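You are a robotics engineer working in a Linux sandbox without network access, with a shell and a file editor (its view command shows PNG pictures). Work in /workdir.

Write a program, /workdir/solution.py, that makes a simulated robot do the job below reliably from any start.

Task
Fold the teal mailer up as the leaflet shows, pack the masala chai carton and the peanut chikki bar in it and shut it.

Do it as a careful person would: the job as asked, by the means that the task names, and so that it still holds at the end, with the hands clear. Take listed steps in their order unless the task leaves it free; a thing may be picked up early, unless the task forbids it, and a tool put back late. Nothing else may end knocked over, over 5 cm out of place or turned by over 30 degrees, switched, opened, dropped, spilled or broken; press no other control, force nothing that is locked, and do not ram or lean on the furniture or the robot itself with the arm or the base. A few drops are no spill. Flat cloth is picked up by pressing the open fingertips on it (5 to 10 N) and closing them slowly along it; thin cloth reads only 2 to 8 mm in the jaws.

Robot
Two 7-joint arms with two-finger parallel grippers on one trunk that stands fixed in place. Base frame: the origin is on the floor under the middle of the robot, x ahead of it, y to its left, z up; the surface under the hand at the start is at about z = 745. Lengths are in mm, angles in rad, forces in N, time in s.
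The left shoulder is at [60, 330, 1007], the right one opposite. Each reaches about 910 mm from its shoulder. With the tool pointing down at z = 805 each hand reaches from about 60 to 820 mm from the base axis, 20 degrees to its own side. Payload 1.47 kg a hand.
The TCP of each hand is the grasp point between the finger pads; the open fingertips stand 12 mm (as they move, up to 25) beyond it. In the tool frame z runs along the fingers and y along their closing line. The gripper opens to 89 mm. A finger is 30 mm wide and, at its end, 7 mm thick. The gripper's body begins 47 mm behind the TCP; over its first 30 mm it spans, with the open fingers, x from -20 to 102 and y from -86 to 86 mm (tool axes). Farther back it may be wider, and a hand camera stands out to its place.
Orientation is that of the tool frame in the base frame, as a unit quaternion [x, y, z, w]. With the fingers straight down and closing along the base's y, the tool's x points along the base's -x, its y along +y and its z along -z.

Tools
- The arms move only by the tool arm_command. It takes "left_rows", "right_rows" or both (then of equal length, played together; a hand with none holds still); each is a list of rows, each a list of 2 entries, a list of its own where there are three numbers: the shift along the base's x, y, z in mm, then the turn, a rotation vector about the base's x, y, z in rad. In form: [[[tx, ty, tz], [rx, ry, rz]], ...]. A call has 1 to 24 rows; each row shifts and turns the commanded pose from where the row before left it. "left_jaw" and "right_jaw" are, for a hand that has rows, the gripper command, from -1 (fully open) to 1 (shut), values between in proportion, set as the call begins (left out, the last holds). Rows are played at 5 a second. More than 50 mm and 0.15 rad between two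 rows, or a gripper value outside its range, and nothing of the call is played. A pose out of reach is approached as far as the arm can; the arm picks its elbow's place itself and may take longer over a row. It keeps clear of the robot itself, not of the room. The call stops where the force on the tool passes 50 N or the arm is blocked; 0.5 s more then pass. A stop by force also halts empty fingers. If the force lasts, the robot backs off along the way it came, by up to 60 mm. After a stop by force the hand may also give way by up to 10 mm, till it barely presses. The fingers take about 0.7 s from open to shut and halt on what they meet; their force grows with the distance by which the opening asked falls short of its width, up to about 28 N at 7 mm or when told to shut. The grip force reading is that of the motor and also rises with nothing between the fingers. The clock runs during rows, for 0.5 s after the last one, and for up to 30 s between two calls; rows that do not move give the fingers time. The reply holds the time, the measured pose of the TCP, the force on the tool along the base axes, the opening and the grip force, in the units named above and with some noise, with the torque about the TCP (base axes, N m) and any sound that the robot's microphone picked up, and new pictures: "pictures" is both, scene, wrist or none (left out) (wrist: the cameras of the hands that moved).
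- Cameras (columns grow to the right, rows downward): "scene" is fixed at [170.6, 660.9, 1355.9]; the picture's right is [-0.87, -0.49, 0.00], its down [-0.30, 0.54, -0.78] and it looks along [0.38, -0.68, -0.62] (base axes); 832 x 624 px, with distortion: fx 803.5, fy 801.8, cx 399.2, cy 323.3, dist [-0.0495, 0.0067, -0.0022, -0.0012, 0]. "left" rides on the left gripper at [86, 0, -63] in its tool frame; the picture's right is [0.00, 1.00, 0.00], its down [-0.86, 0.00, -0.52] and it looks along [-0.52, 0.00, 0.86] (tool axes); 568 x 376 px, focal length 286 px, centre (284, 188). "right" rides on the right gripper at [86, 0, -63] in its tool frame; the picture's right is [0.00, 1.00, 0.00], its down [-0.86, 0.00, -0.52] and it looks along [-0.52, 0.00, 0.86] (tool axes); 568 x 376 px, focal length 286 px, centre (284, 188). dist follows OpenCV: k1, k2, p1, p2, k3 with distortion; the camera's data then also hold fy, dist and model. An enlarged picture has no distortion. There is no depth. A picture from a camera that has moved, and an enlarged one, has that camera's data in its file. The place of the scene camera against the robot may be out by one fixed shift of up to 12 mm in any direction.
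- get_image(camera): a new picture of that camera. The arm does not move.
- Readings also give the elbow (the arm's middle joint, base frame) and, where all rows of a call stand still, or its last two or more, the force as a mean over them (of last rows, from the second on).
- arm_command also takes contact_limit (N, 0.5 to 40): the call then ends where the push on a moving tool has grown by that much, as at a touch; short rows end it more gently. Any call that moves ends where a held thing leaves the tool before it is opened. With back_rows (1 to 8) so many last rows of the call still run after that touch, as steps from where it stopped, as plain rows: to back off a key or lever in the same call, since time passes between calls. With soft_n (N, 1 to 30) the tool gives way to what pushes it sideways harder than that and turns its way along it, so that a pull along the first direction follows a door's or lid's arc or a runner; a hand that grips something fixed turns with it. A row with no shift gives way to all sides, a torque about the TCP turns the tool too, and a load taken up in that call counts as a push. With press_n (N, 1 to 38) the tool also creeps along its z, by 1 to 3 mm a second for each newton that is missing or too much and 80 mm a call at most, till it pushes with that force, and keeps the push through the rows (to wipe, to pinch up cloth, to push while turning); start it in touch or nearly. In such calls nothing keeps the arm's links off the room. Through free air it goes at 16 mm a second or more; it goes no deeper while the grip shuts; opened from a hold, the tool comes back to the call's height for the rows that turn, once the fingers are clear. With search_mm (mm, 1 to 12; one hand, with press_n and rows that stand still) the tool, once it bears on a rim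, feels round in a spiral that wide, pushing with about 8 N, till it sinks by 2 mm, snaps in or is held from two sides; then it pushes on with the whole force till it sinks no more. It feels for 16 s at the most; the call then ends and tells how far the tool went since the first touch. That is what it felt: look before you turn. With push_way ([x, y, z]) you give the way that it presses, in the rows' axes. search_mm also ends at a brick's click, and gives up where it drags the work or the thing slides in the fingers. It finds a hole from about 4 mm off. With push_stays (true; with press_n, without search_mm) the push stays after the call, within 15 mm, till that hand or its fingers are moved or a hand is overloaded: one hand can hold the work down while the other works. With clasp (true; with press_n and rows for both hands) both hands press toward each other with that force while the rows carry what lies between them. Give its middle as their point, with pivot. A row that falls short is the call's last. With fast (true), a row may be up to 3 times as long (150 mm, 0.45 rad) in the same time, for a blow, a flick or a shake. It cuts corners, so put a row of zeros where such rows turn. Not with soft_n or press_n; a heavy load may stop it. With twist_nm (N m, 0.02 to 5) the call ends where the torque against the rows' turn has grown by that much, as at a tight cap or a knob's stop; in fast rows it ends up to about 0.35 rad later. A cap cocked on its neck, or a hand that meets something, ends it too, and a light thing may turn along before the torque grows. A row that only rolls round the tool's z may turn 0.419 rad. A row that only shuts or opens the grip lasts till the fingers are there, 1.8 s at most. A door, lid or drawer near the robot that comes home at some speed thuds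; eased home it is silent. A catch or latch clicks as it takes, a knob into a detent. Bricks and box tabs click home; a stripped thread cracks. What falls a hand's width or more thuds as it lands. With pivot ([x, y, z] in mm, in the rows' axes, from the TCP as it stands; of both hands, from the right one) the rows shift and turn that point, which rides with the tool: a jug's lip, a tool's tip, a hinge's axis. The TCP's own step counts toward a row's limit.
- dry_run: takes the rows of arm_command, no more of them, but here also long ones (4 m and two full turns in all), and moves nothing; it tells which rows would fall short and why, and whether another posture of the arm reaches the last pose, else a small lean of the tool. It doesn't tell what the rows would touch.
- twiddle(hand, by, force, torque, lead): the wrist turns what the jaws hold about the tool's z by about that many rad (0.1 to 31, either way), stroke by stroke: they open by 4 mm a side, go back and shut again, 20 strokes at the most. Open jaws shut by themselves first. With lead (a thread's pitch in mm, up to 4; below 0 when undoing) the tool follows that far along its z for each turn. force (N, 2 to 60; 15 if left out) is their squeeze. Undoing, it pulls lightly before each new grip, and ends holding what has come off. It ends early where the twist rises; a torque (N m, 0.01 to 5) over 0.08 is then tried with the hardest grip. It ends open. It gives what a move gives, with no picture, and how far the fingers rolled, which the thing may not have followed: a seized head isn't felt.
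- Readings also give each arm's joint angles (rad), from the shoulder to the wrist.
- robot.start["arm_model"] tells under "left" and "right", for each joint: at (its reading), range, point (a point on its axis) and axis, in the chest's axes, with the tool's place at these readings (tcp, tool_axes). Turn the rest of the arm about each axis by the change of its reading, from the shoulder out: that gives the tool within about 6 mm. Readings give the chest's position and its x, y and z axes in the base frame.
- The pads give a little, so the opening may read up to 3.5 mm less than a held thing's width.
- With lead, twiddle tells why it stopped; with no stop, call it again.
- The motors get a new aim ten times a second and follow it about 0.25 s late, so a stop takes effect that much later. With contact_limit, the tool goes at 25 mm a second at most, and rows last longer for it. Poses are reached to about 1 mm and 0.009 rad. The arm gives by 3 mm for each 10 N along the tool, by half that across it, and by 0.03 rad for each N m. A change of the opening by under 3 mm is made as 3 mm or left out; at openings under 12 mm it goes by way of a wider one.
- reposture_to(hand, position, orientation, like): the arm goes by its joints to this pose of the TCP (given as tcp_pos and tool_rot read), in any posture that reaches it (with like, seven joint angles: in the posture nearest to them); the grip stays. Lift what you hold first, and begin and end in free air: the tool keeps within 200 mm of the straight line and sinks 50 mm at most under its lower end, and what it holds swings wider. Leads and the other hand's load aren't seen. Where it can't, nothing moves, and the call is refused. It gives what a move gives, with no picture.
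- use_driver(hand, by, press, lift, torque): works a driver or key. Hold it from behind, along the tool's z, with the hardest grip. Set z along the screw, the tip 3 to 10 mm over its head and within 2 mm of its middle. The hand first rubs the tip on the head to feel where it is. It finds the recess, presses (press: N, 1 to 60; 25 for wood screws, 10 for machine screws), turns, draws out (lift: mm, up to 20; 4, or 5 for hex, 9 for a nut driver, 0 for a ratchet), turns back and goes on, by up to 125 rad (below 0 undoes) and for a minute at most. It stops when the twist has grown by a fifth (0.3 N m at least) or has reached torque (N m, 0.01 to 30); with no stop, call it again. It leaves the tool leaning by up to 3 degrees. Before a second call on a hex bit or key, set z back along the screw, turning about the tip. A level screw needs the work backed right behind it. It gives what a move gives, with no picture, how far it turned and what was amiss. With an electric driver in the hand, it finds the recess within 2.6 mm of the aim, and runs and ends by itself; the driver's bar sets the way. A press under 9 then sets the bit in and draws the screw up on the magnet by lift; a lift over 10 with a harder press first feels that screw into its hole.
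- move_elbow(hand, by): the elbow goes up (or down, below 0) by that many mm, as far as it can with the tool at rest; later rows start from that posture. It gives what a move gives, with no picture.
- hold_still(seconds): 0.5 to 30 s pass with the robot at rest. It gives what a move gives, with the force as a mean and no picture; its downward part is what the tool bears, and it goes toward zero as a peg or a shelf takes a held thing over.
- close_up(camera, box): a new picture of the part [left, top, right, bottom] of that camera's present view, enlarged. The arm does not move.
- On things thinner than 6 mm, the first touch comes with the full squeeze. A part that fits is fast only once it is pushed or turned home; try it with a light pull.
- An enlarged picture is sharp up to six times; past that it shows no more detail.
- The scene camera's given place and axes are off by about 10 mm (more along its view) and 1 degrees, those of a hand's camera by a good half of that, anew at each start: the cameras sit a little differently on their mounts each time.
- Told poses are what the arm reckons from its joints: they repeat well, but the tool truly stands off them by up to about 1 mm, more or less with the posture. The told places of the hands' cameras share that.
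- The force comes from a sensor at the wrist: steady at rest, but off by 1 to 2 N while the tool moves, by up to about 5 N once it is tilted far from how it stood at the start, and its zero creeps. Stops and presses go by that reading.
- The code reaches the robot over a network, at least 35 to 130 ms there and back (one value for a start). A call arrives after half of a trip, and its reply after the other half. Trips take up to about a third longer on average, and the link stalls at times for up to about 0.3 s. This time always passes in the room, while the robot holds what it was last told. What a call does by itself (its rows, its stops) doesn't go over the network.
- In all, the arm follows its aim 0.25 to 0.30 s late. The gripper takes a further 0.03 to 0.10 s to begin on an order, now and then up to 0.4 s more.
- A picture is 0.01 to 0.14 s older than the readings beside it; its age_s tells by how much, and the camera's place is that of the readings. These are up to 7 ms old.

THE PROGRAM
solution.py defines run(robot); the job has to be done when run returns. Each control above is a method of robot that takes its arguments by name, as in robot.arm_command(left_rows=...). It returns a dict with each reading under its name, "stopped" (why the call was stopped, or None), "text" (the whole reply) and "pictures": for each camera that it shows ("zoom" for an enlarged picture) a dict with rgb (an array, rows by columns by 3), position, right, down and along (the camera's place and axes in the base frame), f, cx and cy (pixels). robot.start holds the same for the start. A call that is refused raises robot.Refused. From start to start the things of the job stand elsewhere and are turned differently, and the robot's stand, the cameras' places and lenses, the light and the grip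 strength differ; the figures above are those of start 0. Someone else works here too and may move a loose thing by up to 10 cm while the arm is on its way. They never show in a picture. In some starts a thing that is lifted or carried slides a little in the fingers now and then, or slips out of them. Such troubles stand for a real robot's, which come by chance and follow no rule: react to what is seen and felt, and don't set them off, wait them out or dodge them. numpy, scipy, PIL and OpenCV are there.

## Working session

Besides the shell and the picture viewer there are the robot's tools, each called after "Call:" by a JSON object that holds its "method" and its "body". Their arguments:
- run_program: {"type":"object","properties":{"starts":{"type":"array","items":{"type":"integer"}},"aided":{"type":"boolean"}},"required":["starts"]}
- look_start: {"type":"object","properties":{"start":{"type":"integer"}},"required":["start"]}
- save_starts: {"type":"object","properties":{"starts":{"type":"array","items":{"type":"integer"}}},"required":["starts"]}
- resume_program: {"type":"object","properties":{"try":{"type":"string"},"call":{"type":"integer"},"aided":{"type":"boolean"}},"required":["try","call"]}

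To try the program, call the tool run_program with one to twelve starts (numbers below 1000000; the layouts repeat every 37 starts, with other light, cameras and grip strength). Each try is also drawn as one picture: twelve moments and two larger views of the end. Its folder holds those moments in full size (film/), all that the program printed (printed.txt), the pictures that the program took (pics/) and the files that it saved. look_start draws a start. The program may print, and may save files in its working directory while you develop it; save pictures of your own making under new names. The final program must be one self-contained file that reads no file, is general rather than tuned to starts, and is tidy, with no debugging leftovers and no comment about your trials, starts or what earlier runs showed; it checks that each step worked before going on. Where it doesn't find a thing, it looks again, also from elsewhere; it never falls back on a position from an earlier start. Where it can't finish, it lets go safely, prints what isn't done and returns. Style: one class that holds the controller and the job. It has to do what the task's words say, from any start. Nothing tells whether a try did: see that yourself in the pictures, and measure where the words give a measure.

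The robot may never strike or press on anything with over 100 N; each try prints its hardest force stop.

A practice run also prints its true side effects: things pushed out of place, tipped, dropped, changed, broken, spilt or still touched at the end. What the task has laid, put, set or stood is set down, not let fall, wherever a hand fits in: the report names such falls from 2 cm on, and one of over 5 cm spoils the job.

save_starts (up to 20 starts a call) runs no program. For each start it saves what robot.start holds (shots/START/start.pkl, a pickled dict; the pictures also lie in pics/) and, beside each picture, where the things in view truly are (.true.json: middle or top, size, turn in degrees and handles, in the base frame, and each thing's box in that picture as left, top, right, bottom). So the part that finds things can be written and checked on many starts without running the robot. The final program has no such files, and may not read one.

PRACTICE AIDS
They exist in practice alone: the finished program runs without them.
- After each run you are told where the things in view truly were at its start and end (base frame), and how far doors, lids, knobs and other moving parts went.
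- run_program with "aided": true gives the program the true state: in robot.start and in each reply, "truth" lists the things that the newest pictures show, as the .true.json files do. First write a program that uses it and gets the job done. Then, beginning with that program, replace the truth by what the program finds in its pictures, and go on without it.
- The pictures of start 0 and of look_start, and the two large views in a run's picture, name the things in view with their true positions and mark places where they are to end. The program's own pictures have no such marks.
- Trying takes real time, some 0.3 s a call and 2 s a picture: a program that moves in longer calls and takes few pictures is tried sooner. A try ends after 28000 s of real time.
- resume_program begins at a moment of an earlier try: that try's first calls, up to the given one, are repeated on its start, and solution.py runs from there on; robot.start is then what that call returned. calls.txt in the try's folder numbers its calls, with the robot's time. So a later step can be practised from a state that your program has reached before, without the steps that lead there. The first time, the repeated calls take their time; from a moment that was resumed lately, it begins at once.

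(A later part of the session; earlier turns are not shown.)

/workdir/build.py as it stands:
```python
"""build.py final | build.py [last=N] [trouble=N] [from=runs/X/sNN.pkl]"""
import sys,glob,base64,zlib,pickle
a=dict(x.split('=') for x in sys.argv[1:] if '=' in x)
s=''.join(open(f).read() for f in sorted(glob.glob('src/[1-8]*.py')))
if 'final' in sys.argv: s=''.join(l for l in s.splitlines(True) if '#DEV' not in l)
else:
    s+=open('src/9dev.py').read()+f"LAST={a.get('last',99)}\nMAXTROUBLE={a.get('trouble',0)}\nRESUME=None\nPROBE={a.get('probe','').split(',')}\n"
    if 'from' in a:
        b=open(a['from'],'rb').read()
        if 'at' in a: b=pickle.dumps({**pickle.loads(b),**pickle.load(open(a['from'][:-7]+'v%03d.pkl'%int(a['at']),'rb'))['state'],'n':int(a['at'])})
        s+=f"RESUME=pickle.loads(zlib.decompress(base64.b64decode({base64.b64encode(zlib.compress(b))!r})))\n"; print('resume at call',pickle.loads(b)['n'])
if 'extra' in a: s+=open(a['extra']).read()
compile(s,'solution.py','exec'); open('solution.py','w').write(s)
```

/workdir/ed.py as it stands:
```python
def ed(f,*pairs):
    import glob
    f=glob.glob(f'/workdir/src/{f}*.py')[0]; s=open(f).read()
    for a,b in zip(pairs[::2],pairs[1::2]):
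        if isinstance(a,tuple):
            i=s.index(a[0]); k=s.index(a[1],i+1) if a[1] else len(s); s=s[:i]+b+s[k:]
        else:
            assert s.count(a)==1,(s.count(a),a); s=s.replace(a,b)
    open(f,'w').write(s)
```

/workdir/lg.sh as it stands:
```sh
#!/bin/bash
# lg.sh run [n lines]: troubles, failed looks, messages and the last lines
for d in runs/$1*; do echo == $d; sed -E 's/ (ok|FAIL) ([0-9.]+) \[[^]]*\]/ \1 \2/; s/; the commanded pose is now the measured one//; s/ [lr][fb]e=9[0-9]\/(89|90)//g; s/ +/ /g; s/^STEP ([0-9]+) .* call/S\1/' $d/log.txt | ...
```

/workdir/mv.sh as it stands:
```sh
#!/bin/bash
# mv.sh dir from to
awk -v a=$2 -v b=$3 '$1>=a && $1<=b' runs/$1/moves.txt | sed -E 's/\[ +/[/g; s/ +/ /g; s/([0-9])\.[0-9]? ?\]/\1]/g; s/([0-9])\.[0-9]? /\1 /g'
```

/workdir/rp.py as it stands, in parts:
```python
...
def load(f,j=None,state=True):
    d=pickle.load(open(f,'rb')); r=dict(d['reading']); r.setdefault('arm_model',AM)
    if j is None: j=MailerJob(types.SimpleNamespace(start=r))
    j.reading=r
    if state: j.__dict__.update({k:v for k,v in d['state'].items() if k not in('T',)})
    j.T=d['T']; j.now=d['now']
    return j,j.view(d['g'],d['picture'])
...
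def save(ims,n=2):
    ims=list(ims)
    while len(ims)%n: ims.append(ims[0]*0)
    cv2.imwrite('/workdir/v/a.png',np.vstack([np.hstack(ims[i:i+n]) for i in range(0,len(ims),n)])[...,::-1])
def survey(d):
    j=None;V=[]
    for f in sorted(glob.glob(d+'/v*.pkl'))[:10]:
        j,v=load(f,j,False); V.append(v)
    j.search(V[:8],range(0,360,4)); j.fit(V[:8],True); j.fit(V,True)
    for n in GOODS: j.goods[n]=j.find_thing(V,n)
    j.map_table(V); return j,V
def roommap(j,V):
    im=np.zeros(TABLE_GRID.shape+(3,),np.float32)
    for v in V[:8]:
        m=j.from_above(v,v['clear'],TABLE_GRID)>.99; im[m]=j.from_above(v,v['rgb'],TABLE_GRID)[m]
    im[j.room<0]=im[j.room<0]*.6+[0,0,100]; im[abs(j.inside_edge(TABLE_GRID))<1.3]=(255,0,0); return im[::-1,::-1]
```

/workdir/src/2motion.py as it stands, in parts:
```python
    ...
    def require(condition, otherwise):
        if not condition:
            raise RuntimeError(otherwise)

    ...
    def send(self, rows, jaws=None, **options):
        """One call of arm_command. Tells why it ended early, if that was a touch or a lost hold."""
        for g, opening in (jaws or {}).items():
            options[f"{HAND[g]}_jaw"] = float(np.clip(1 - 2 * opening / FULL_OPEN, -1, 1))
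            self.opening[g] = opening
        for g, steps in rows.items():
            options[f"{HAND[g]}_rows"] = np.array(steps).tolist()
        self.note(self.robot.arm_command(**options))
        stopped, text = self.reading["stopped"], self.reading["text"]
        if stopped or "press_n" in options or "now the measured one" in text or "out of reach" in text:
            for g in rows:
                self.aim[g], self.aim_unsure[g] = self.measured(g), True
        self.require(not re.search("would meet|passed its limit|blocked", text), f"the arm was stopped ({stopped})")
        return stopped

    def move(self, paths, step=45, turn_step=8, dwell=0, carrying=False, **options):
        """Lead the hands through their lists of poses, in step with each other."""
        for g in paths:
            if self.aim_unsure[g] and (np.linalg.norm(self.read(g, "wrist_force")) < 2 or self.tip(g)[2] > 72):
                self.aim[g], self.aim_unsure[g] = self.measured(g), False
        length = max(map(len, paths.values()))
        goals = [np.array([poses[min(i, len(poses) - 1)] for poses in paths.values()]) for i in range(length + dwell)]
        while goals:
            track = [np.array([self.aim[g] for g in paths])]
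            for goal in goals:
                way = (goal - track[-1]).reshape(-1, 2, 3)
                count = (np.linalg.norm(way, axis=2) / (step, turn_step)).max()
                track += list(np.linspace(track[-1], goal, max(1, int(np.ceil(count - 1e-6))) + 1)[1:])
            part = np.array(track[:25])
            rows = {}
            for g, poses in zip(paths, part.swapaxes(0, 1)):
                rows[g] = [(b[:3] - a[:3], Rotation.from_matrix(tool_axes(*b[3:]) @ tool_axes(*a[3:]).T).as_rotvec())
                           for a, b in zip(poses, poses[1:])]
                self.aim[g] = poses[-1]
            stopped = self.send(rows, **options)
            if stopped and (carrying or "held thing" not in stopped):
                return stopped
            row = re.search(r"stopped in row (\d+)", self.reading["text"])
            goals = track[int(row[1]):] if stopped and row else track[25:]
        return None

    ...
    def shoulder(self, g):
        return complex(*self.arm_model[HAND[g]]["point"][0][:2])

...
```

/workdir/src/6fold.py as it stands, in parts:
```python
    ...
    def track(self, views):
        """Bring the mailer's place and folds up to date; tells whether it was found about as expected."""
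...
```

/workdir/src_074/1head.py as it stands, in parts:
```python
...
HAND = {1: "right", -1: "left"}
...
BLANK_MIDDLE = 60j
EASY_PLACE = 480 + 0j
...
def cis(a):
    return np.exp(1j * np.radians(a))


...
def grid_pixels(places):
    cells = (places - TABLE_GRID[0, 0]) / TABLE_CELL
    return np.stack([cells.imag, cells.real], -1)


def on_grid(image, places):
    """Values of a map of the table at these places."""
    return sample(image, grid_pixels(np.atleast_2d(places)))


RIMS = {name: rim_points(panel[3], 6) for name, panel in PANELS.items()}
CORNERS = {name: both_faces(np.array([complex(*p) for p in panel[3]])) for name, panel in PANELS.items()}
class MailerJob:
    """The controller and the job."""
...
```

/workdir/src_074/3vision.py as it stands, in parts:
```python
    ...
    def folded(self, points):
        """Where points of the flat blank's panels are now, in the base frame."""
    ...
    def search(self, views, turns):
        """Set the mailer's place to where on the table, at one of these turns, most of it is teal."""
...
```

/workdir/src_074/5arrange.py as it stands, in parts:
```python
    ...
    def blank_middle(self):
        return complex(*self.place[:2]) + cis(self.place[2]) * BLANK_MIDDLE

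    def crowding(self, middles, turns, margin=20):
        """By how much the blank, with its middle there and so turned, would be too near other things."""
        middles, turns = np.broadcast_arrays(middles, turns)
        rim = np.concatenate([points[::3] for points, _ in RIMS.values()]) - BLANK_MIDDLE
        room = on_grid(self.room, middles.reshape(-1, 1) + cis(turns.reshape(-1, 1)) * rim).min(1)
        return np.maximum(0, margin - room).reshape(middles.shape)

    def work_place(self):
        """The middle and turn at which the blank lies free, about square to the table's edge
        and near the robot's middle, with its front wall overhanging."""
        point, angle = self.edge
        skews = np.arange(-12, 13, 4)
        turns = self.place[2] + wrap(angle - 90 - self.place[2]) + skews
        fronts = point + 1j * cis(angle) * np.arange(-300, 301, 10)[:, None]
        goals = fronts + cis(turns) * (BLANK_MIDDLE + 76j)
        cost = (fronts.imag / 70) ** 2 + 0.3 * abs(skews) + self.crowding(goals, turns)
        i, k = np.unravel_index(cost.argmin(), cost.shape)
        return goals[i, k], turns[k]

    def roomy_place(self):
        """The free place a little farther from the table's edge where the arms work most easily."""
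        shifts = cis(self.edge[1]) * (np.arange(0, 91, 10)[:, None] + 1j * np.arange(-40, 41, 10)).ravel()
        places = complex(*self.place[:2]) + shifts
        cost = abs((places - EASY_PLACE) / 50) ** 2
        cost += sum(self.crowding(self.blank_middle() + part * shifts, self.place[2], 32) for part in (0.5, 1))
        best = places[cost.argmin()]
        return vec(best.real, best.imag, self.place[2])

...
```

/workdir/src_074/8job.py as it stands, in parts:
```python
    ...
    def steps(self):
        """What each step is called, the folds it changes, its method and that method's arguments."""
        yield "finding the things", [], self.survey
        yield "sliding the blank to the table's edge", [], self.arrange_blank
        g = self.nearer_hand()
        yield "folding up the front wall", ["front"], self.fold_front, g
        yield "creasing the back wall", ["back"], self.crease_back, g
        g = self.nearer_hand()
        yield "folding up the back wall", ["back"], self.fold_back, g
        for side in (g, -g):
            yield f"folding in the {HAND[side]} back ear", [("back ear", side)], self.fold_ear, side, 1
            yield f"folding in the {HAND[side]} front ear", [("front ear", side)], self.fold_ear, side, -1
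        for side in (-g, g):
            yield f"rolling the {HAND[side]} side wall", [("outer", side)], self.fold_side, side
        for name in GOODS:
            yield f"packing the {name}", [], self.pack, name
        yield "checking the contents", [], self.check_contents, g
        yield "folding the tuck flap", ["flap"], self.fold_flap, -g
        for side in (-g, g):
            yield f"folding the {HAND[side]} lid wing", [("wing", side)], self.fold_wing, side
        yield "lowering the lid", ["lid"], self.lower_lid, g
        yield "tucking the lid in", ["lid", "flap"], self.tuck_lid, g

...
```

```bash
cd /workdir && ./lg.sh 077 0 | head -50; grep -E "slid|STEP [1-4] " runs/077_start40/log.txt; ls runs/077_start40/pics | grep scene.png
```

```text
== runs/077_start100
S4  ! 63 ['right hand out of reach, approached as far as the arm can: row 9 (row 9: joint 7 at its end (1 is at the shoulder); short by 8.0 mm and 0.0 rad)']
== runs/077_start102
== runs/077_start40
S8  ! 111 ['left hand out of reach, approached as far as the arm can: row 4 (row 4: joint 2, 4 at its end (1 is at the shoulder); short by 12.0 mm and 0.017 rad)']
S8  ! 112 ['left hand out of reach, approached as far as the arm can: row 3 (row 3: joint 2, 4 at its end (1 is at the shoulder); short by 12.0 mm and 0.0 rad)']
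S8  ! 113 ['stopped in row 6 (left hand): the force on the tool passed its limit at 56 N (the readings are from after the stop)']
S8 TROUBLE 113 the arm was stopped (stopped in row 6 (left hand): the force on the tool passed its limit at 56 N (the readings are from after the stop))
S8  ! 127 ['left hand out of reach, approached as far as the arm can: row 4 (row 4: joint 2, 4 at its end (1 is at the shoulder); short by 6.0 mm and 0.017 rad)']
S14  ! 280 ["left hand out of reach, approached as far as the arm can: row 4 (row 4: the arm would meet the robot's body; short by 4.0 mm and 0.087 rad)"]
S14 TROUBLE 280 the arm was stopped (None)
S14  ! 283 ["left hand out of reach, approached as far as the arm can: row 1 (row 1: the arm would meet the robot's body; short by 11.0 mm and 0.0 rad)"]
S14  ! 285 ["left hand out of reach, approached as far as the arm can: row 1 (row 1: the arm would meet the robot's body; short by 13.0 mm and 0.122 rad)"]
S14 TROUBLE 285 the arm was stopped (None)
S14  ! 289 ["left hand out of reach, approached as far as the arm can: row 1 (row 1: the arm would meet the robot's body; short by 9.0 mm and 0.0 rad)"]
S14  ! 290 ["left hand out of reach, approached as far as the arm can: row 1 (row 1: the arm would meet the robot's body; short by 15.0 mm and 0.14 rad)"]
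S14 TROUBLE 290 the arm was stopped (None)
S14  ! 294 ["left hand out of reach, approached as far as the arm can: row 1 (row 1: the arm would meet the robot's body; short by 10.0 mm and 0.0 rad)"]
S14  ! 295 ["left hand out of reach, approached as far as the arm can: row 1 (row 1: the arm would meet the robot's body; short by 15.0 mm and 0.14 rad)"]
S14 TROUBLE 295 the arm was stopped (None)
S14  ! 299 ["left hand out of reach, approached as far as the arm can: row 1 (row 1: the arm would meet the robot's body; short by 10.0 mm and 0.0 rad)"]
== runs/077_start42
== runs/077_start48
== runs/077_start56
== runs/077_start69
== runs/077_start70
== runs/077_start71
== runs/077_start72
== runs/077_start73
S11  ! 200 ['stopped in row 1 (left hand): the held thing left the tool']
S11 TROUBLE 200 the masala chai carton slipped out of the fingers
== runs/077_start92
STEP 1 sliding the blank to the table's edge call 18 t 25.5
 slid to [368.3 110.4 284.5] crowding 14.0 goal [426.+125.j 284.  +0.j]
STEP 2 folding up the front wall call 25 t 37.8
STEP 3 creasing the back wall call 40 t 66.7
STEP 4 folding up the back wall call 61 t 109.1
000_scene.png
141_scene.png
322_scene.png
327_scene.png
332_scene.png
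337_scene.png
```

```bash
cd /workdir && python3 - <<'E'
from rp import *
j,V=survey('runs/077_start40')
im=roommap(j,V)
a=cv2.imread('runs/077_start40/pics/000_scene.png'); b=cv2.imread('runs/077_start40/pics/322_scene.png')
im=cv2.resize(np.uint8(im)[...,::-1],(832,582))
cv2.imwrite('v/a.png',np.vstack([cv2.resize(np.hstack([a,b]),(1248,468)),np.pad(im,((0,0),(0,416),(0,0)))]))
print(j.edge,j.place)
E
grep look runs/077_start40/log.txt | sed -n 1,12p | cut -c1-150
```

```text
(np.complex128(297.21552398192625+81.71820007573449j), np.float64(14.5)) [430.2 121.3 279.7]
 look 25 r ok 0.96 [0.2 0.2 0.1] [369.2 111.9 284.1] err [-0.2 -0.2 -0.1  0. ] F=0/nan B=0/-0
 look 28 l ok 1.00 [0.3 0.3 0.1] [368.8 112.2 284. ] err [0.2 0.1 0.  0. ] F=0/nan B=0/-0
 look 31 r ok 0.98 [0.4 0.4 0.1] [369.  111.1 284.1] err [-0.8  0.2 -0.1  0. ] F=0/0 B=0/0
 look 40 r ok 1.00 [0.3 0.3 0.1] [369.5 111.3 284.3] err [-0.9 -0.3 -0.3  0. ] F=89/85 B=0/0
 look 42 r ok 0.99 [0.5 0.5 0.2] [369.3 111.1 284.3] err [-0.9 -0.1 -0.3  0. ] F=88/85 B=0/0
 look 61 r ok 0.92 [0.2 0.4 0.1] [364.9 130.4 284.6] err [-1.8 -0.4 -0.6  0. ] F=88/85 B=26/25
 look 62 r ok 0.91 [0.2 0.4 0.1] [364.9 130.5 284.6] err [-1.7 -0.5 -0.6  0. ] F=88/85 B=26/25
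 look 72 r ok 0.89 [0.2 0.4 0.1] [367.6 132.9 285.1] err [-1.5 -1.3 -0.1  0. ] F=87/82 B=89/89
 look 76 l ok 0.78 [0.5 0.6 0.1] [366.1 134.9 285.6] err [ 0.8 -0.3 -0.6  0. ] F=86/82 B=90/nan rbe=-6/-19
 look 79 r ok 0.85 [0.4 0.4 0.2] [368.4 132.8 285.1] err [-1.5 -1.  -0.1  0. ] F=86/82 B=89/89 rbe=-15/-19
 look 86 r ok 0.79 [0.3 0.4 0.2] [366.3 131.9 283.5] err [-1.3 -1.   0.5  0. ] F=85/82 B=80/80 rbe=96/95
 look 87 r ok 0.80 [0.3 0.4 0.2] [366.4 131.7 283.5] err [-1.6 -1.1  0.5  0. ] F=85/82 B=79/80 rfe=-11/-11
```

View /workdir/v/a.png

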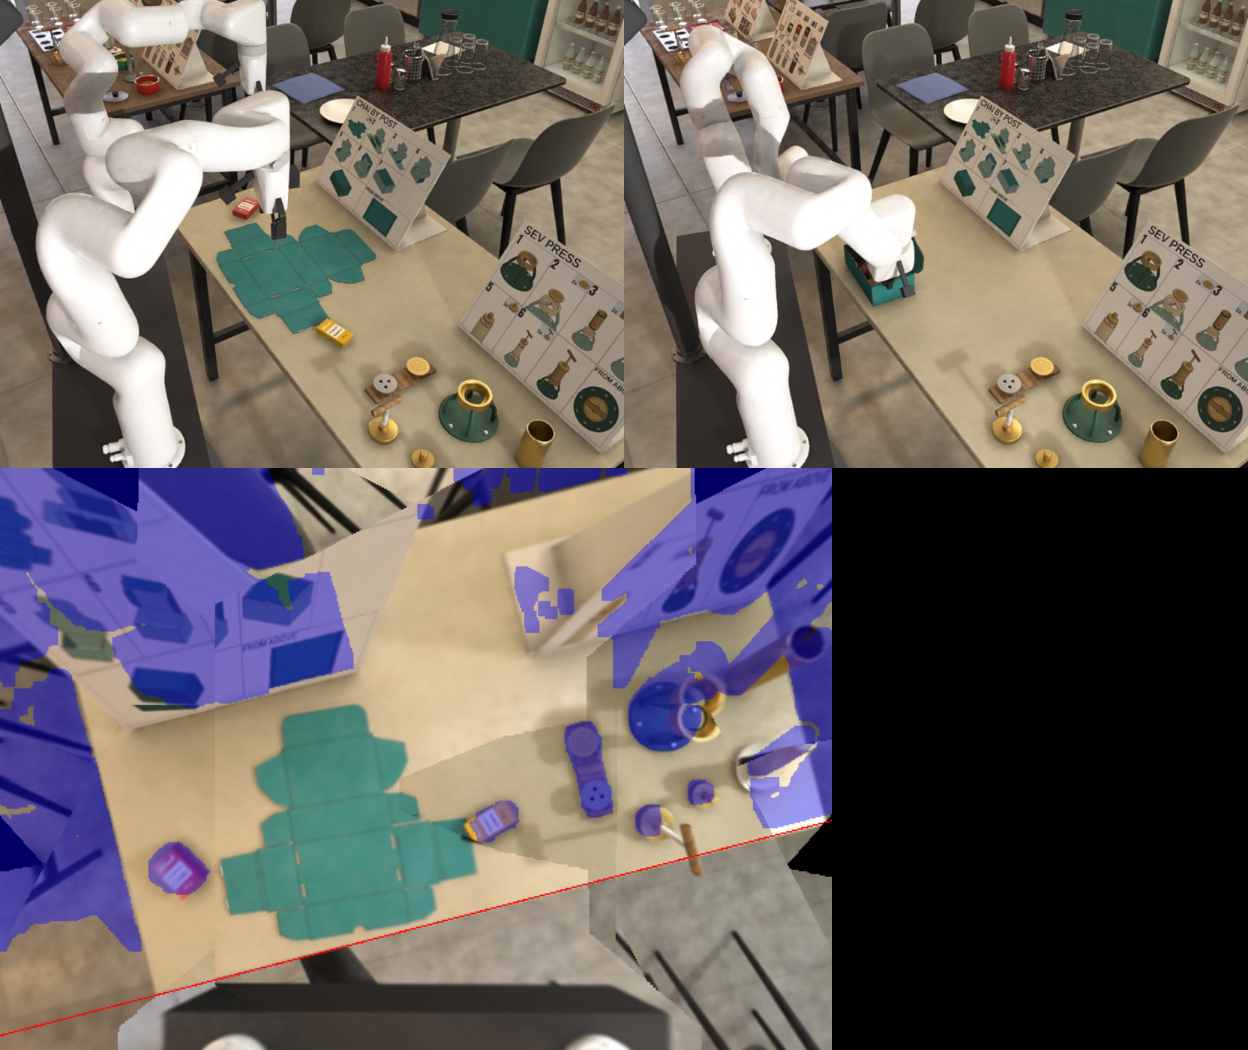

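```bash
cd /workdir && grep -E "! (111|112|113|127|280|283)" runs/077_start40/log.txt | cut -c1-420; ./mv.sh 077_start40 108 114; grep -h "out of reach" runs/07[047]_*/log.txt | sed -E 's/[0-9]+(\.[0-9]+)? (mm|rad)//g; s/row [0-9]+//g; s/! [0-9]+//' | sort | uniq -c | cut -c1-260
```

```text
   ! 111 ['left hand out of reach, approached as far as the arm can: row 4 (row 4: joint 2, 4 at its end (1 is at the shoulder); short by 12.0 mm and 0.017 rad)']
   ! 112 ['left hand out of reach, approached as far as the arm can: row 3 (row 3: joint 2, 4 at its end (1 is at the shoulder); short by 12.0 mm and 0.0 rad)']
   ! 113 ['stopped in row 6 (left hand): the force on the tool passed its limit at 56 N (the readings are from after the stop); the commanded pose is now the measured one']
   ! 127 ['left hand out of reach, approached as far as the arm can: row 4 (row 4: joint 2, 4 at its end (1 is at the shoulder); short by 6.0 mm and 0.017 rad)']
   ! 280 ["left hand out of reach, approached as far as the arm can: row 4 (row 4: the arm would meet the robot's body; short by 4.0 mm and 0.087 rad)"]
   ! 283 ["left hand out of reach, approached as far as the arm can: row 1 (row 1: the arm would meet the robot's body; short by 11.0 mm and 0.0 rad)"]
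108 228 park 755 r[24 -7 9] F[0 -3 30] w0 l[137 -67 234] F[-1 0 -0] w0.0
111 230 fold_ear 953 r[24 -7 9] F[0 -3 30] w0 l[167 -100 80] F[-0 0 -0] w0.0
112 232 fold_ear 955 r[24 -7 9] F[0 -3 30] w0 l[154 -95 63] F[-0 -0 -0] w0.0
113 233 fold_ear 955 r[28 -5 9] F[1 -0 2] w0 l[125 -66 53] F[-0 -0 3] w0.0
      8     ["left hand out of reach, approached as far as the arm can:  (: the arm would meet the robot's body; short by  and )"]
      3     ['left hand out of reach, approached as far as the arm can:  (: joint 2, 4 at its end (1 is at the shoulder); short by  and )']
      1     ['right hand out of reach, approached as far as the arm can:  (: joint 7 at its end (1 is at the shoulder); short by  and )']
```

```bash
cd /workdir && cat > t21.py <<'E'
from rp import *
def variant(self,k):
    shifts = cis(self.edge[1]) * (np.arange(0, 91, 10)[:, None] + 1j * np.arange(-50, 51, 10)).ravel()
    best=(1e9,)
    for skew in ([0] if k==1 else [-8,-4,0,4,8]):
        places = complex(*self.place[:2]) + shifts
        cost = abs((places - EASY_PLACE) / 50) ** 2+np.maximum(0,430-places.real)+0.4*abs(skew)
        for part in (0.5,1):
            a=self.place[2]+part*skew
            c=self.crowding(complex(*self.place[:2])+cis(a)*BLANK_MIDDLE + part * shifts, a, 32); cost+=c+c**2/30
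        i=cost.argmin(); best=min(best,(cost[i],places[i].real,places[i].imag,skew,32-c[i]))
    return np.array(best[1:]).round()
for d in sorted(glob.glob('runs/07[047]_*'),key=lambda d:int(d[14:])%37):
    st=pickle.load(open(d+'/s03.pkl','rb')); j=MailerJob.__new__(MailerJob); j.__dict__.update(st)
    p=j.roomy_place()
    if j.place[0]<460: print(int(d[14:])%37,j.place.round(),p[:2].round(),variant(j,1),variant(j,2))
E
python3 t21.py
```

```text
0 [412.  -2. 270.] [422.  -2.] [433.  38.   0.  32.] [433.  38.   0.  32.]
1 [456.  -6. 266.] [476.   3.] [476.   3.   0.  32.] [476.   3.   0.  32.]
3 [370. 111. 284.] [365. 131.] [396. 128.   0.  26.] [413. 143.   8.  28.]
4 [459.   3. 271.] [479.   4.] [479.   4.   0.  32.] [479.   4.   0.  32.]
5 [446.   9. -79.] [438.  48.] [436.  58.   0.  32.] [436.  58.   0.  32.]
9 [431.  89. 283.] [431.  89.] [431.  89.   0.  26.] [426. 108.  -4.  32.]
10 [431. -16. -96.] [482. -12.] [482. -12.   0.  32.] [482. -12.   0.  32.]
11 [405. -18. 257.] [475. -24.] [475. -24.   0.  32.] [475. -24.   0.  32.]
12 [400.   2. 270.] [470.  -7.] [470.  -7.   0.  32.] [470.  -7.   0.  32.]
13 [458.  19. 282.] [482.   4.] [482.   4.   0.  32.] [482.   4.   0.  32.]
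15 [393. -39. 255.] [404. -73.] [421. -88.   0.  32.] [ 428. -100.    4.   32.]
16 [457.  35. 276.] [453.  65.] [453.  65.   0.  32.] [453.  65.   0.  32.]
22 [413. -23. 279.] [444. -28.] [444. -28.   0.  32.] [444. -28.   0.  32.]
24 [399.   8. 275.] [416.  39.] [434.  61.   0.  32.] [434.  61.   0.  32.]
25 [427.  63. 282.] [418. 102.] [416. 112.   0.  30.] [434.  75.  -8.  32.]
29 [428.  32. 278.] [434.  63.] [434.  63.   0.  32.] [434.  63.   0.  32.]
33 [ 436. -136.  263.] [ 436. -126.] [ 436. -126.    0.   27.] [ 436. -136.   -8.   32.]
35 [436. -14. 269.] [477.   4.] [477.   4.   0.  32.] [477.   4.   0.  32.]
```

```bash
cd /workdir && python3 - <<'E'
from ed import ed
ed('5',('    def crowding(','    def work_place'),'''    def crowding(self, middles, turns, margins=(20, 20)):
        """By how much the blank, with its middle there and so turned, would be too near other things;
        the margins are those of its walls and of its lid."""
        middles, turns = np.broadcast_arrays(middles, turns)
        rim = np.concatenate([points[::3] for points, _ in RIMS.values()])
        room = on_grid(self.room, middles.reshape(-1, 1) + cis(turns.reshape(-1, 1)) * (rim - BLANK_MIDDLE))
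        return np.maximum(0, np.interp(rim.imag, (120, 220), margins) - room).max(1).reshape(middles.shape)

''',('        cost = abs((places - EASY_PLACE)','        best = places['),'''        cost = abs((places - EASY_PLACE) / 50) ** 2 + np.maximum(0, EASY_PLACE.real - 50 - places.real)
        for part in (0.5, 1):
            crowding = self.crowding(self.blank_middle() + part * shifts, self.place[2], (16, 32))
            cost += crowding + crowding ** 2 / 10
''')
E
cat > t21.py <<'E'
from rp import *
for d in sorted(glob.glob('runs/07[047]_*'),key=lambda d:int(d[14:])%37):
    st=pickle.load(open(d+'/s03.pkl','rb')); j=MailerJob.__new__(MailerJob); j.__dict__.update(st)
    p=j.roomy_place(); q=pickle.load(open(d+'/s04.pkl','rb'))['place']; o=pickle.load(open(d+'/s01.pkl','rb'))['place']
    print(int(d[14:])%37,o.round(),j.place.round(),q[:2].round(),p[:2].round())
E
python3 t21.py
```

```text
0 [467.  64. 255.] [412.  -2. 270.] [423.  -2.] [442.  -2.]
1 [498.  18. 269.] [456.  -6. 266.] [478.   3.] [476.   3.]
2 [552. 100. 260.] [478.  72. 280.] [480.  61.] [482.  52.]
3 [430. 121. 280.] [370. 111. 284.] [365. 130.] [437. 129.]
4 [552. -54. 292.] [459.   3. 271.] [480.   2.] [479.   4.]
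5 [575.  82.  -2.] [446.   9. -79.] [437.  47.] [438.  48.]
7 [572.  72. 274.] [510.  11. 276.] [510.  -0.] [511.   1.]
8 [ 525. -144.  279.] [482. -63. 259.] [480. -83.] [480. -73.]
9 [630. 254. 129.] [431.  89. 283.] [426. 106.] [441.  91.]
10 [ 489. -145.   22.] [431. -16. -96.] [485. -13.] [484.  -3.]
11 [474. -17. 251.] [405. -18. 257.] [476. -23.] [480.  -4.]
12 [501. -71. 272.] [400.   2. 270.] [481.  -6.] [470.   3.]
13 [475. 133. 267.] [458.  19. 282.] [480.   2.] [482.   4.]
15 [ 468. -189.  245.] [393. -39. 255.] [405. -72.] [438. -61.]
16 [515.  84. 254.] [457.  35. 276.] [457.  57.] [463.  -4.]
17 [575.  18. 261.] [498.  20. 277.] [500.   0.] [501.   1.]
18 [ 565. -215.  278.] [ 504. -119.  259.] [ 494. -157.] [ 512. -131.]
18 [ 564. -215.  278.] [ 499. -131.  259.] [ 493. -150.] [ 499. -131.]
19 [ 600. -123.  247.] [ 533. -129.  261.] [ 531. -149.] [ 534. -120.]
20 [568. 131. 290.] [494.  77. 276.] [494.  97.] [494.  77.]
22 [504.  24. 290.] [413. -23. 279.] [442. -28.] [481.  -2.]
23 [535.   1. 276.] [471.  -3. 272.] [482.  -3.] [481.  -3.]
24 [439. 133. 299.] [399.   8. 275.] [417.  39.] [435.  51.]
25 [440. 142. 280.] [427.  63. 282.] [417. 102.] [429.  54.]
26 [559. -95. 287.] [531. -94. 267.] [532. -94.] [533. -74.]
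26 [559. -95. 287.] [ 530. -104.  275.] [530. -94.] [591. -88.]
28 [ 538. -146.  274.] [529. -38. 260.] [528. -48.] [529. -38.]
28 [ 538. -146.  274.] [532. -36. 259.] [528. -55.] [532. -36.]
29 [463. 126. 292.] [428.  32. 278.] [433.  63.] [434.  63.]
30 [594.  89. 251.] [490.   6. 271.] [490.   5.] [490.  -4.]
31 [541.  56. 260.] [521.  66. 269.] [521.  76.] [521.  56.]
32 [ 566. -124.  248.] [528. -16. 256.] [523. -35.] [525. -26.]
33 [ 529. -119.  305.] [ 436. -136.  263.] [ 436. -127.] [ 436. -116.]
34 [558.  48. 297.] [490.  13. 281.] [491.  12.] [490.  13.]
35 [475.  13. 302.] [436. -14. 269.] [478.   4.] [477.   4.]
36 [567. 168. 275.] [466. 129. 275.] [467. 150.] [466. 129.]
```

```bash
cd /workdir && cat > t22.py <<'E'
from rp import *
ims=[]
for d in sys.argv[1:]:
    d='runs/'+d; j,V=survey(d); im=np.ascontiguousarray(roommap(j,V)[::-1,::-1])
    st=pickle.load(open(d+'/s03.pkl','rb')); j.place=st['place']
    for col in [(255,0,255),(0,255,0)]:
        for c in j.folded(CORNERS): cv2.polylines(im,[np.int32(grid_pixels(c[:len(c)//2]@[1,1j,0]))],True,col)
        j.place=j.roomy_place()
    ims.append(np.uint8(im[::-1,::-1]))
save(ims)
E
python3 t22.py 077_start100 074_start63 074_start55 070_start53; grep slid runs/077_start100/log.txt
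```

```text
STEP 1 sliding the blank to the table's edge call 18 t 21.7
 slid to [ 526.8 -100.   273.5] crowding 8.0 goal [587.-96.j 274. +0.j]
```

View /workdir/v/a.png

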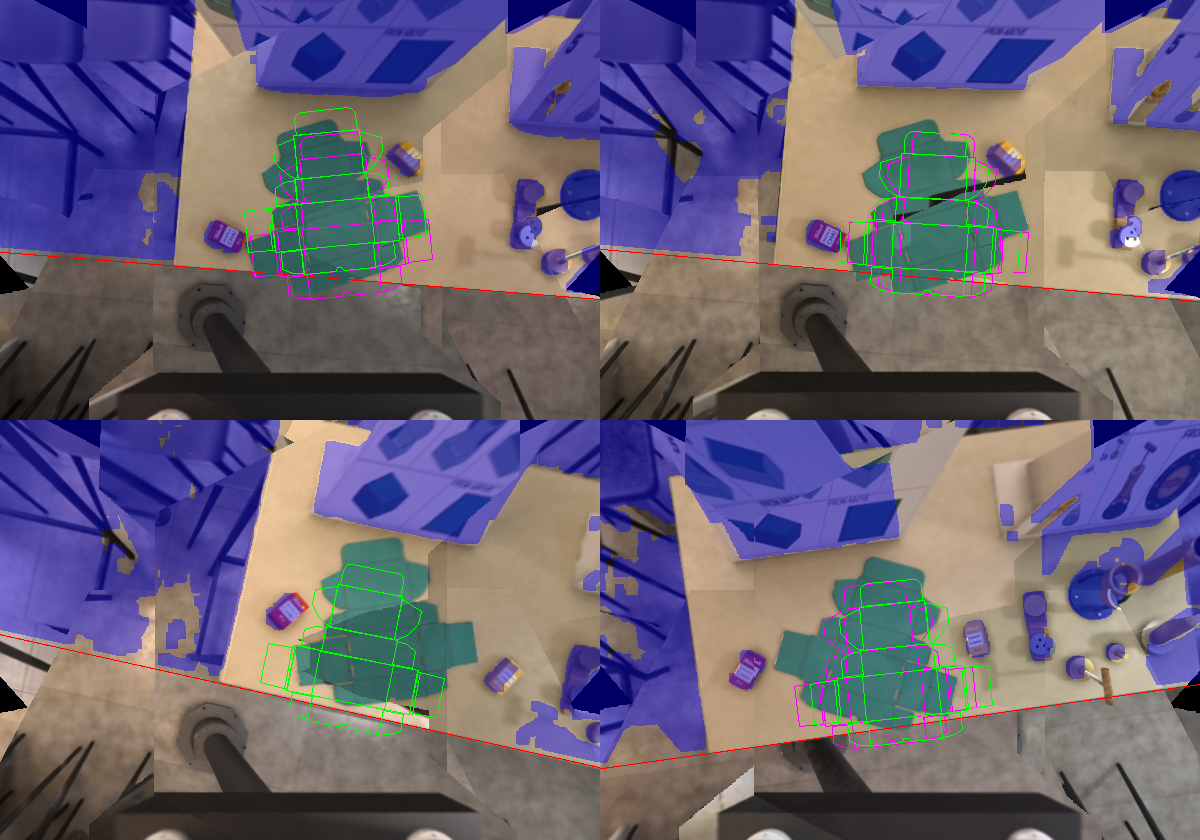

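```bash
cd /workdir && python3 - <<'E'
from ed import ed
ed('5','(120, 220), margins','(210, 250), margins','those of its walls and of its lid.','those of its sides and of its far end.',
'np.maximum(0, EASY_PLACE.real - 50 - places.real)','np.maximum(0, abs((places - EASY_PLACE).real) - 50)')
ed('2',('''        self.require(not re.search("would meet''','''        return stopped'''),
'''        self.require(not re.search("passed its limit|blocked", text), f"the arm was stopped ({stopped})")
''',
('''        while goals:
''','''            track = ['''),'''        shortfalls = 0
        while goals:
''',
('''            row = re.search(r"stopped in row''','''        return None'''),
'''            row = re.search(r"(?:stopped in|as the arm can:) row (\\d+)", self.reading["text"])
            goals = track[int(row[1]) + (not stopped):] if row else track[25:]
            if row and not stopped:
                shortfalls += 1
                miss = abs(track[int(row[1])] - [self.aim[g] for g in paths]).max()
                self.require(miss < 30 and shortfalls < 12, "the way is out of the arm's reach")
''',
'''        """Lead the hands through their lists of poses, in step with each other."""''',
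'''        """Lead the hands through their lists of poses, in step with each other and on past a slight shortfall."""''')
ed('8','''        yield "checking the contents", [], self.check_contents, g
''','''        g = min(HAND, key=lambda side: abs(complex(*self.place[:2]) - self.shoulder(side)))
        yield "checking the contents", [], self.check_contents, g
''')
E
python3 t21.py | awk '{printf "%s; ", $0; if(NR%2==0)print ""}' | sed 's/ \+/ /g'; grep -E "^(6[2-9]) " runs/077_start100/q.txt; python3 - <<'E'
import glob,re,numpy as np,collections
D=collections.defaultdict(list)
for f in glob.glob('/workdir/runs/07[047]_*/q.txt'):
    for l in open(f):
        w=l.split(); a=[np.array(x.split(),float) for x in re.findall(r'\[([^\]]*)\]',l)]
        D[w[1]]+= [np.r_[a[0],int(f.split('start')[1][:-6])],np.r_[a[2],int(f.split('start')[1][:-6])]]
for k,v in D.items():
    v=np.array(v); print(k, 'j7',v[:,6].min(),v[v[:,6].argmin(),7],v[:,6].max(),v[v[:,6].argmax(),7],'j4',v[:,3].min(),v[:,3].max(),'j5',abs(v[:,4]).max(),'j6',v[:,5].min())
E
```

```text
0 [467. 64. 255.] [412. -2. 270.] [423. -2.] [442. -2.]; 1 [498. 18. 269.] [456. -6. 266.] [478. 3.] [476. 3.]; 
2 [552. 100. 260.] [478. 72. 280.] [480. 61.] [482. 52.]; 3 [430. 121. 280.] [370. 111. 284.] [365. 130.] [437. 129.]; 
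4 [552. -54. 292.] [459. 3. 271.] [480. 2.] [479. 4.]; 5 [575. 82. -2.] [446. 9. -79.] [437. 47.] [449. 41.]; 
7 [572. 72. 274.] [510. 11. 276.] [510. -0.] [511. 1.]; 8 [ 525. -144. 279.] [482. -63. 259.] [480. -83.] [482. -63.]; 
9 [630. 254. 129.] [431. 89. 283.] [426. 106.] [433. 79.]; 10 [ 489. -145. 22.] [431. -16. -96.] [485. -13.] [484. -3.]; 
11 [474. -17. 251.] [405. -18. 257.] [476. -23.] [480. -4.]; 12 [501. -71. 272.] [400. 2. 270.] [481. -6.] [470. 3.]; 
13 [475. 133. 267.] [458. 19. 282.] [480. 2.] [482. 4.]; 15 [ 468. -189. 245.] [393. -39. 255.] [405. -72.] [438. -61.]; 
16 [515. 84. 254.] [457. 35. 276.] [457. 57.] [463. -4.]; 17 [575. 18. 261.] [498. 20. 277.] [500. 0.] [501. 1.]; 
18 [ 565. -215. 278.] [ 504. -119. 259.] [ 494. -157.] [ 504. -119.]; 18 [ 564. -215. 278.] [ 499. -131. 259.] [ 493. -150.] [ 501. -121.]; 
19 [ 600. -123. 247.] [ 533. -129. 261.] [ 531. -149.] [ 531. -139.]; 20 [568. 131. 290.] [494. 77. 276.] [494. 97.] [494. 77.]; 
22 [504. 24. 290.] [413. -23. 279.] [442. -28.] [481. -2.]; 23 [535. 1. 276.] [471. -3. 272.] [482. -3.] [481. -3.]; 
24 [439. 133. 299.] [399. 8. 275.] [417. 39.] [447. 32.]; 25 [440. 142. 280.] [427. 63. 282.] [417. 102.] [429. 54.]; 
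26 [559. -95. 287.] [531. -94. 267.] [532. -94.] [531. -94.]; 26 [559. -95. 287.] [ 530. -104. 275.] [530. -94.] [530. -94.]; 
28 [ 538. -146. 274.] [529. -38. 260.] [528. -48.] [529. -38.]; 28 [ 538. -146. 274.] [532. -36. 259.] [528. -55.] [530. -46.]; 
29 [463. 126. 292.] [428. 32. 278.] [433. 63.] [444. 65.]; 30 [594. 89. 251.] [490. 6. 271.] [490. 5.] [490. -4.]; 
31 [541. 56. 260.] [521. 66. 269.] [521. 76.] [521. 56.]; 32 [ 566. -124. 248.] [528. -16. 256.] [523. -35.] [528. -16.]; 
33 [ 529. -119. 305.] [ 436. -136. 263.] [ 436. -127.] [ 436. -116.]; 34 [558. 48. 297.] [490. 13. 281.] [491. 12.] [492. 3.]; 
35 [475. 13. 302.] [436. -14. 269.] [478. 4.] [477. 4.]; 36 [567. 168. 275.] [466. 129. 275.] [467. 150.] [466. 129.]; 
63 fold_back 916 [ 2.9 -1.5 -1.6  0.4 -1.1  1.6 -3.1] [ 356. -347. 1035.] [ 0.1  0.5  0.3  2.2  1.1  0.5 -0.5] [ 232.  297. 1247.]
64 fold_back 918 [ 2.4 -1.5 -1.5  1.3 -1.   1.4 -2.6] [ 317. -476. 1038.] [ 0.1  0.5  0.3  2.2  1.1  0.5 -0.5] [ 232.  297. 1248.]
65 fold_back 921 [ 2.  -1.5 -1.5  2.  -1.1  1.3 -2.4] [ 228. -575. 1024.] [ 0.1  0.5  0.3  2.2  1.1  0.5 -0.5] [ 232.  297. 1247.]
66 fold_back 923 [ 2.1 -1.6 -1.6  2.  -1.2  1.1 -2.4] [ 248. -561.  995.] [ 0.1  0.5  0.3  2.2  1.1  0.5 -0.5] [ 232.  297. 1248.]
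67 fold_back 923 [ 2.1 -1.6 -1.6  2.  -1.2  1.1 -2.4] [ 248. -561.  994.] [ 0.1  0.5  0.3  2.2  1.1  0.5 -0.5] [ 232.  297. 1248.]
68 fold_back 923 [ 2.1 -1.6 -1.6  2.  -1.2  1.1 -2.4] [ 248. -561.  994.] [ 0.1  0.5  0.3  2.2  1.1  0.5 -0.5] [ 232.  297. 1248.]
69 fold_back 925 [ 1.9 -1.4 -1.4  1.9 -1.   1.5 -2.6] [ 191. -589. 1073.] [ 0.1  0.5  0.3  2.2  1.1  0.5 -0.5] [ 232.  297. 1248.]
survey j7 -2.8 63.0 2.8 47.0 j4 1.1 2.1 j5 0.6 j6 1.5
repose j7 -3.0 100.0 2.8 47.0 j4 0.5 3.0 j5 1.6 j6 0.2
visit j7 -2.5 102.0 1.7 42.0 j4 1.1 2.5 j5 0.1 j6 1.1
slide_blank j7 -0.8 46.0 1.0 46.0 j4 1.3 2.9 j5 0.6 j6 0.3
park j7 -3.0 68.0 2.6 50.0 j4 0.7 3.1 j5 2.2 j6 0.2
hold j7 -2.7 100.0 2.0 50.0 j4 1.3 3.0 j5 1.6 j6 -0.1
fold_front j7 -0.9 40.0 2.4 52.0 j4 1.6 3.0 j5 1.6 j6 -0.4
pinch j7 -2.7 100.0 -0.1 56.0 j4 1.6 3.0 j5 1.7 j6 0.2
release j7 -2.7 100.0 2.0 50.0 j4 1.4 3.1 j5 2.2 j6 -0.1
raise_floor j7 -2.2 73.0 -0.0 100.0 j4 1.1 2.8 j5 1.6 j6 0.3
fold_back j7 -3.1 100.0 -0.4 92.0 j4 0.4 3.0 j5 1.4 j6 0.1
fold_ear j7 -3.1 67.0 1.8 100.0 j4 1.6 3.2 j5 1.6 j6 -0.3
straighten_back j7 -2.8 92.0 -2.0 102.0 j4 1.3 2.8 j5 1.5 j6 0.2
raise_side j7 -3.1 42.0 -1.4 92.0 j4 1.5 3.0 j5 1.7 j6 0.1
lock_side j7 -2.7 53.0 -1.0 61.0 j4 1.5 3.0 j5 1.9 j6 0.2
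hover j7 -2.8 92.0 2.7 92.0 j4 1.1 2.7 j5 0.2 j6 0.8
pick j7 -2.8 92.0 2.7 92.0 j4 1.2 2.8 j5 0.2 j6 0.4
carry j7 -3.1 92.0 3.1 45.0 j4 1.1 3.0 j5 1.0 j6 0.5
pack j7 -3.0 100.0 -1.9 52.0 j4 1.1 2.8 j5 1.0 j6 0.5
check_contents j7 -3.0 100.0 -2.1 100.0 j4 1.7 2.7 j5 0.2 j6 0.9
fold_flap j7 -1.9 40.0 2.0 59.0 j4 1.5 3.1 j5 2.7 j6 0.4
fold_wing j7 0.2 59.0 2.0 59.0 j4 1.4 2.9 j5 2.3 j6 0.2
lower_lid j7 1.4 71.0 2.6 59.0 j4 1.3 2.5 j5 0.5 j6 0.5
tuck_lid j7 1.4 71.0 3.1 49.0 j4 1.8 2.9 j5 0.9 j6 0.1
let_go j7 -2.7 65.0 2.4 50.0 j4 1.3 3.1 j5 2.2 j6 0.4
crease_back j7 -2.1 49.0 -0.3 39.0 j4 1.5 2.9 j5 1.4 j6 -0.1
```

```bash
cd /workdir && python3 build.py from=runs/077_start40/s03.pkl trouble=3
```

```text
resume at call 40
```

Call:
{"method": "resume_program", "body": {"try": "077_start40", "call": 40, "aided": true}}

```text
start 40: the program ran to its end; ended at 673 s after 300 calls; force stops 1, the hardest at 50 N; side effects: none; picture: runs/078_start40/film.png
truly, at the start (base frame, mm): teal mailer middle [430.0, 121.0, 746.0], turned -80.0 degrees; masala chai carton middle [429.0, 418.0, 755.0], turned -45.0 degrees; teal mailer inside top [434.0, 122.0, 748.0], turned -80.0 degrees; peanut chikki bar middle [511.0, -142.0, 753.0], turned 32.0 degrees; teal mailer right front ear middle [364.0, -7.0, 746.0], turned to -0.0 degrees (shut 90.0, open 0.0); teal mailer right wall top middle [457.0, -36.0, 746.0], turned to 0.0 degrees (shut 90.0, open 0.0); teal mailer right inner wall middle [463.0, -70.0, 746.0], turned to 0.0 degrees (shut 90.0, open 0.0); teal mailer right outer wall middle [451.0, -2.0, 746.0], turned to -0.0 degrees (shut 90.0, open 0.0); teal mailer right back ear middle [535.0, 22.0, 746.0], turned to 0.0 degrees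 (shut 90.0, open 0.0); teal mailer front wall middle [343.0, 106.0, 746.0], turned to 0.0 degrees (shut 90.0, open 0.0); teal mailer left inner wall middle [397.0, 313.0, 746.0], turned to 0.0 degrees (shut 90.0, open 0.0); teal mailer left wall top middle [403.0, 279.0, 746.0], turned to 0.0 degrees (shut 90.0, open 0.0); teal mailer left back ear middle [496.0, 249.0, 746.0], turned to 0.0 degrees (shut 90.0, open 0.0); teal mailer back wall middle [517.0, 136.0, 746.0], turned to -0.0 degrees (shut 90.0, open 0.0); teal mailer left outer wall middle [409.0, 244.0, 746.0], turned to -0.0 degrees (shut 90.0, open 0.0); teal mailer left lid wing middle [584.0, 254.0, 746.0], turned to 0.0 degrees (shut 90.0, open 0.0)
truly, at the end (base frame, mm): teal mailer middle [447.0, 116.0, 746.0], turned -75.0 degrees; teal mailer right wall top middle [470.0, 29.0, 810.0], turned to 85.2 degrees (shut 90.0, open 0.0); teal mailer right lid wing middle [469.0, 39.0, 784.0], turned to 93.2 degrees (shut 90.0, open 0.0); teal mailer right outer wall middle [471.0, 26.0, 778.0], turned to 89.6 degrees (shut 90.0, open 0.0); teal mailer right inner wall middle [469.0, 33.0, 779.0], turned to 94.1 degrees (shut 90.0, open 0.0); teal mailer lid middle [448.0, 117.0, 807.0], turned to 91.4 degrees (shut 90.0, open 0.0); teal mailer front wall middle [392.0, 102.0, 778.0], turned to 89.4 degrees (shut 90.0, open 0.0); teal mailer tuck flap middle [395.0, 103.0, 777.0], turned to 88.1 degrees (shut 90.0, open 0.0); teal mailer back wall middle [502.0, 131.0, 778.0], turned to 90.9 degrees (shut 90.0, open 0.0); teal mailer left wall top middle [425.0, 204.0, 810.0], turned to 85.1 degrees (shut 90.0, open 0.0); teal mailer left lid wing middle [429.0, 193.0, 784.0], turned to 98.1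 degrees (shut 90.0, open 0.0); teal mailer left inner wall middle [426.0, 200.0, 779.0], turned to 94.2 degrees (shut 90.0, open 0.0); teal mailer left outer wall middle [424.0, 207.0, 778.0], turned to 89.6 degrees (shut 90.0, open 0.0); steel gathiya die middle [559.0, -327.0, 767.0], turned 14.0 degrees; die rest middle [604.0, -315.0, 755.0], turned -76.0 degrees; brass sev die middle [648.0, -304.0, 767.0], turned 14.0 degrees
truly, parts that move: teal mailer right front ear turns from 90 (shut) to 0 (open) degrees: -0 at the start, -27.5 to 161.8 on the way, 89.5 at the end; teal mailer right wall top turns from 90 (shut) to 0 (open) degrees: 0 at the start, -0.3 to 99.4 on the way, 85.2 at the end; teal mailer right inner wall turns from 90 (shut) to 0 (open) degrees: 0 at the start, 0 to 108.8 on the way, 94.1 at the end; teal mailer right outer wall turns from 90 (shut) to 0 (open) degrees: -0 at the start, -0 to 90.4 on the way, 89.6 at the end; teal mailer right back ear turns from 90 (shut) to 0 (open) degrees: 0 at the start, -49.3 to 160 on the way, 89.5 at the end; teal mailer front wall turns from 90 (shut) to 0 (open) degrees: 0 at the start, 0 to 146.4 on the way, 89.4 at the end; teal mailer left inner wall turns from 90 (shut) to 0 (open) degrees: 0 at the start, 0 to 109.1 on the way, 94.2 at the end; teal mailer left wall top turns from 90 (shut) to 0 (open) degrees: 0 at the start, -0.4 to 99.2 on the way, 85.1 at the end
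Trouble in creasing the back wall: the arm was stopped (stopped in row 3 (left hand): the force on the tool passed its limit at 50 N (the readings are from after the stop); the commanded pose is now the measured one).
The mailer is folded, packed and shut.
```

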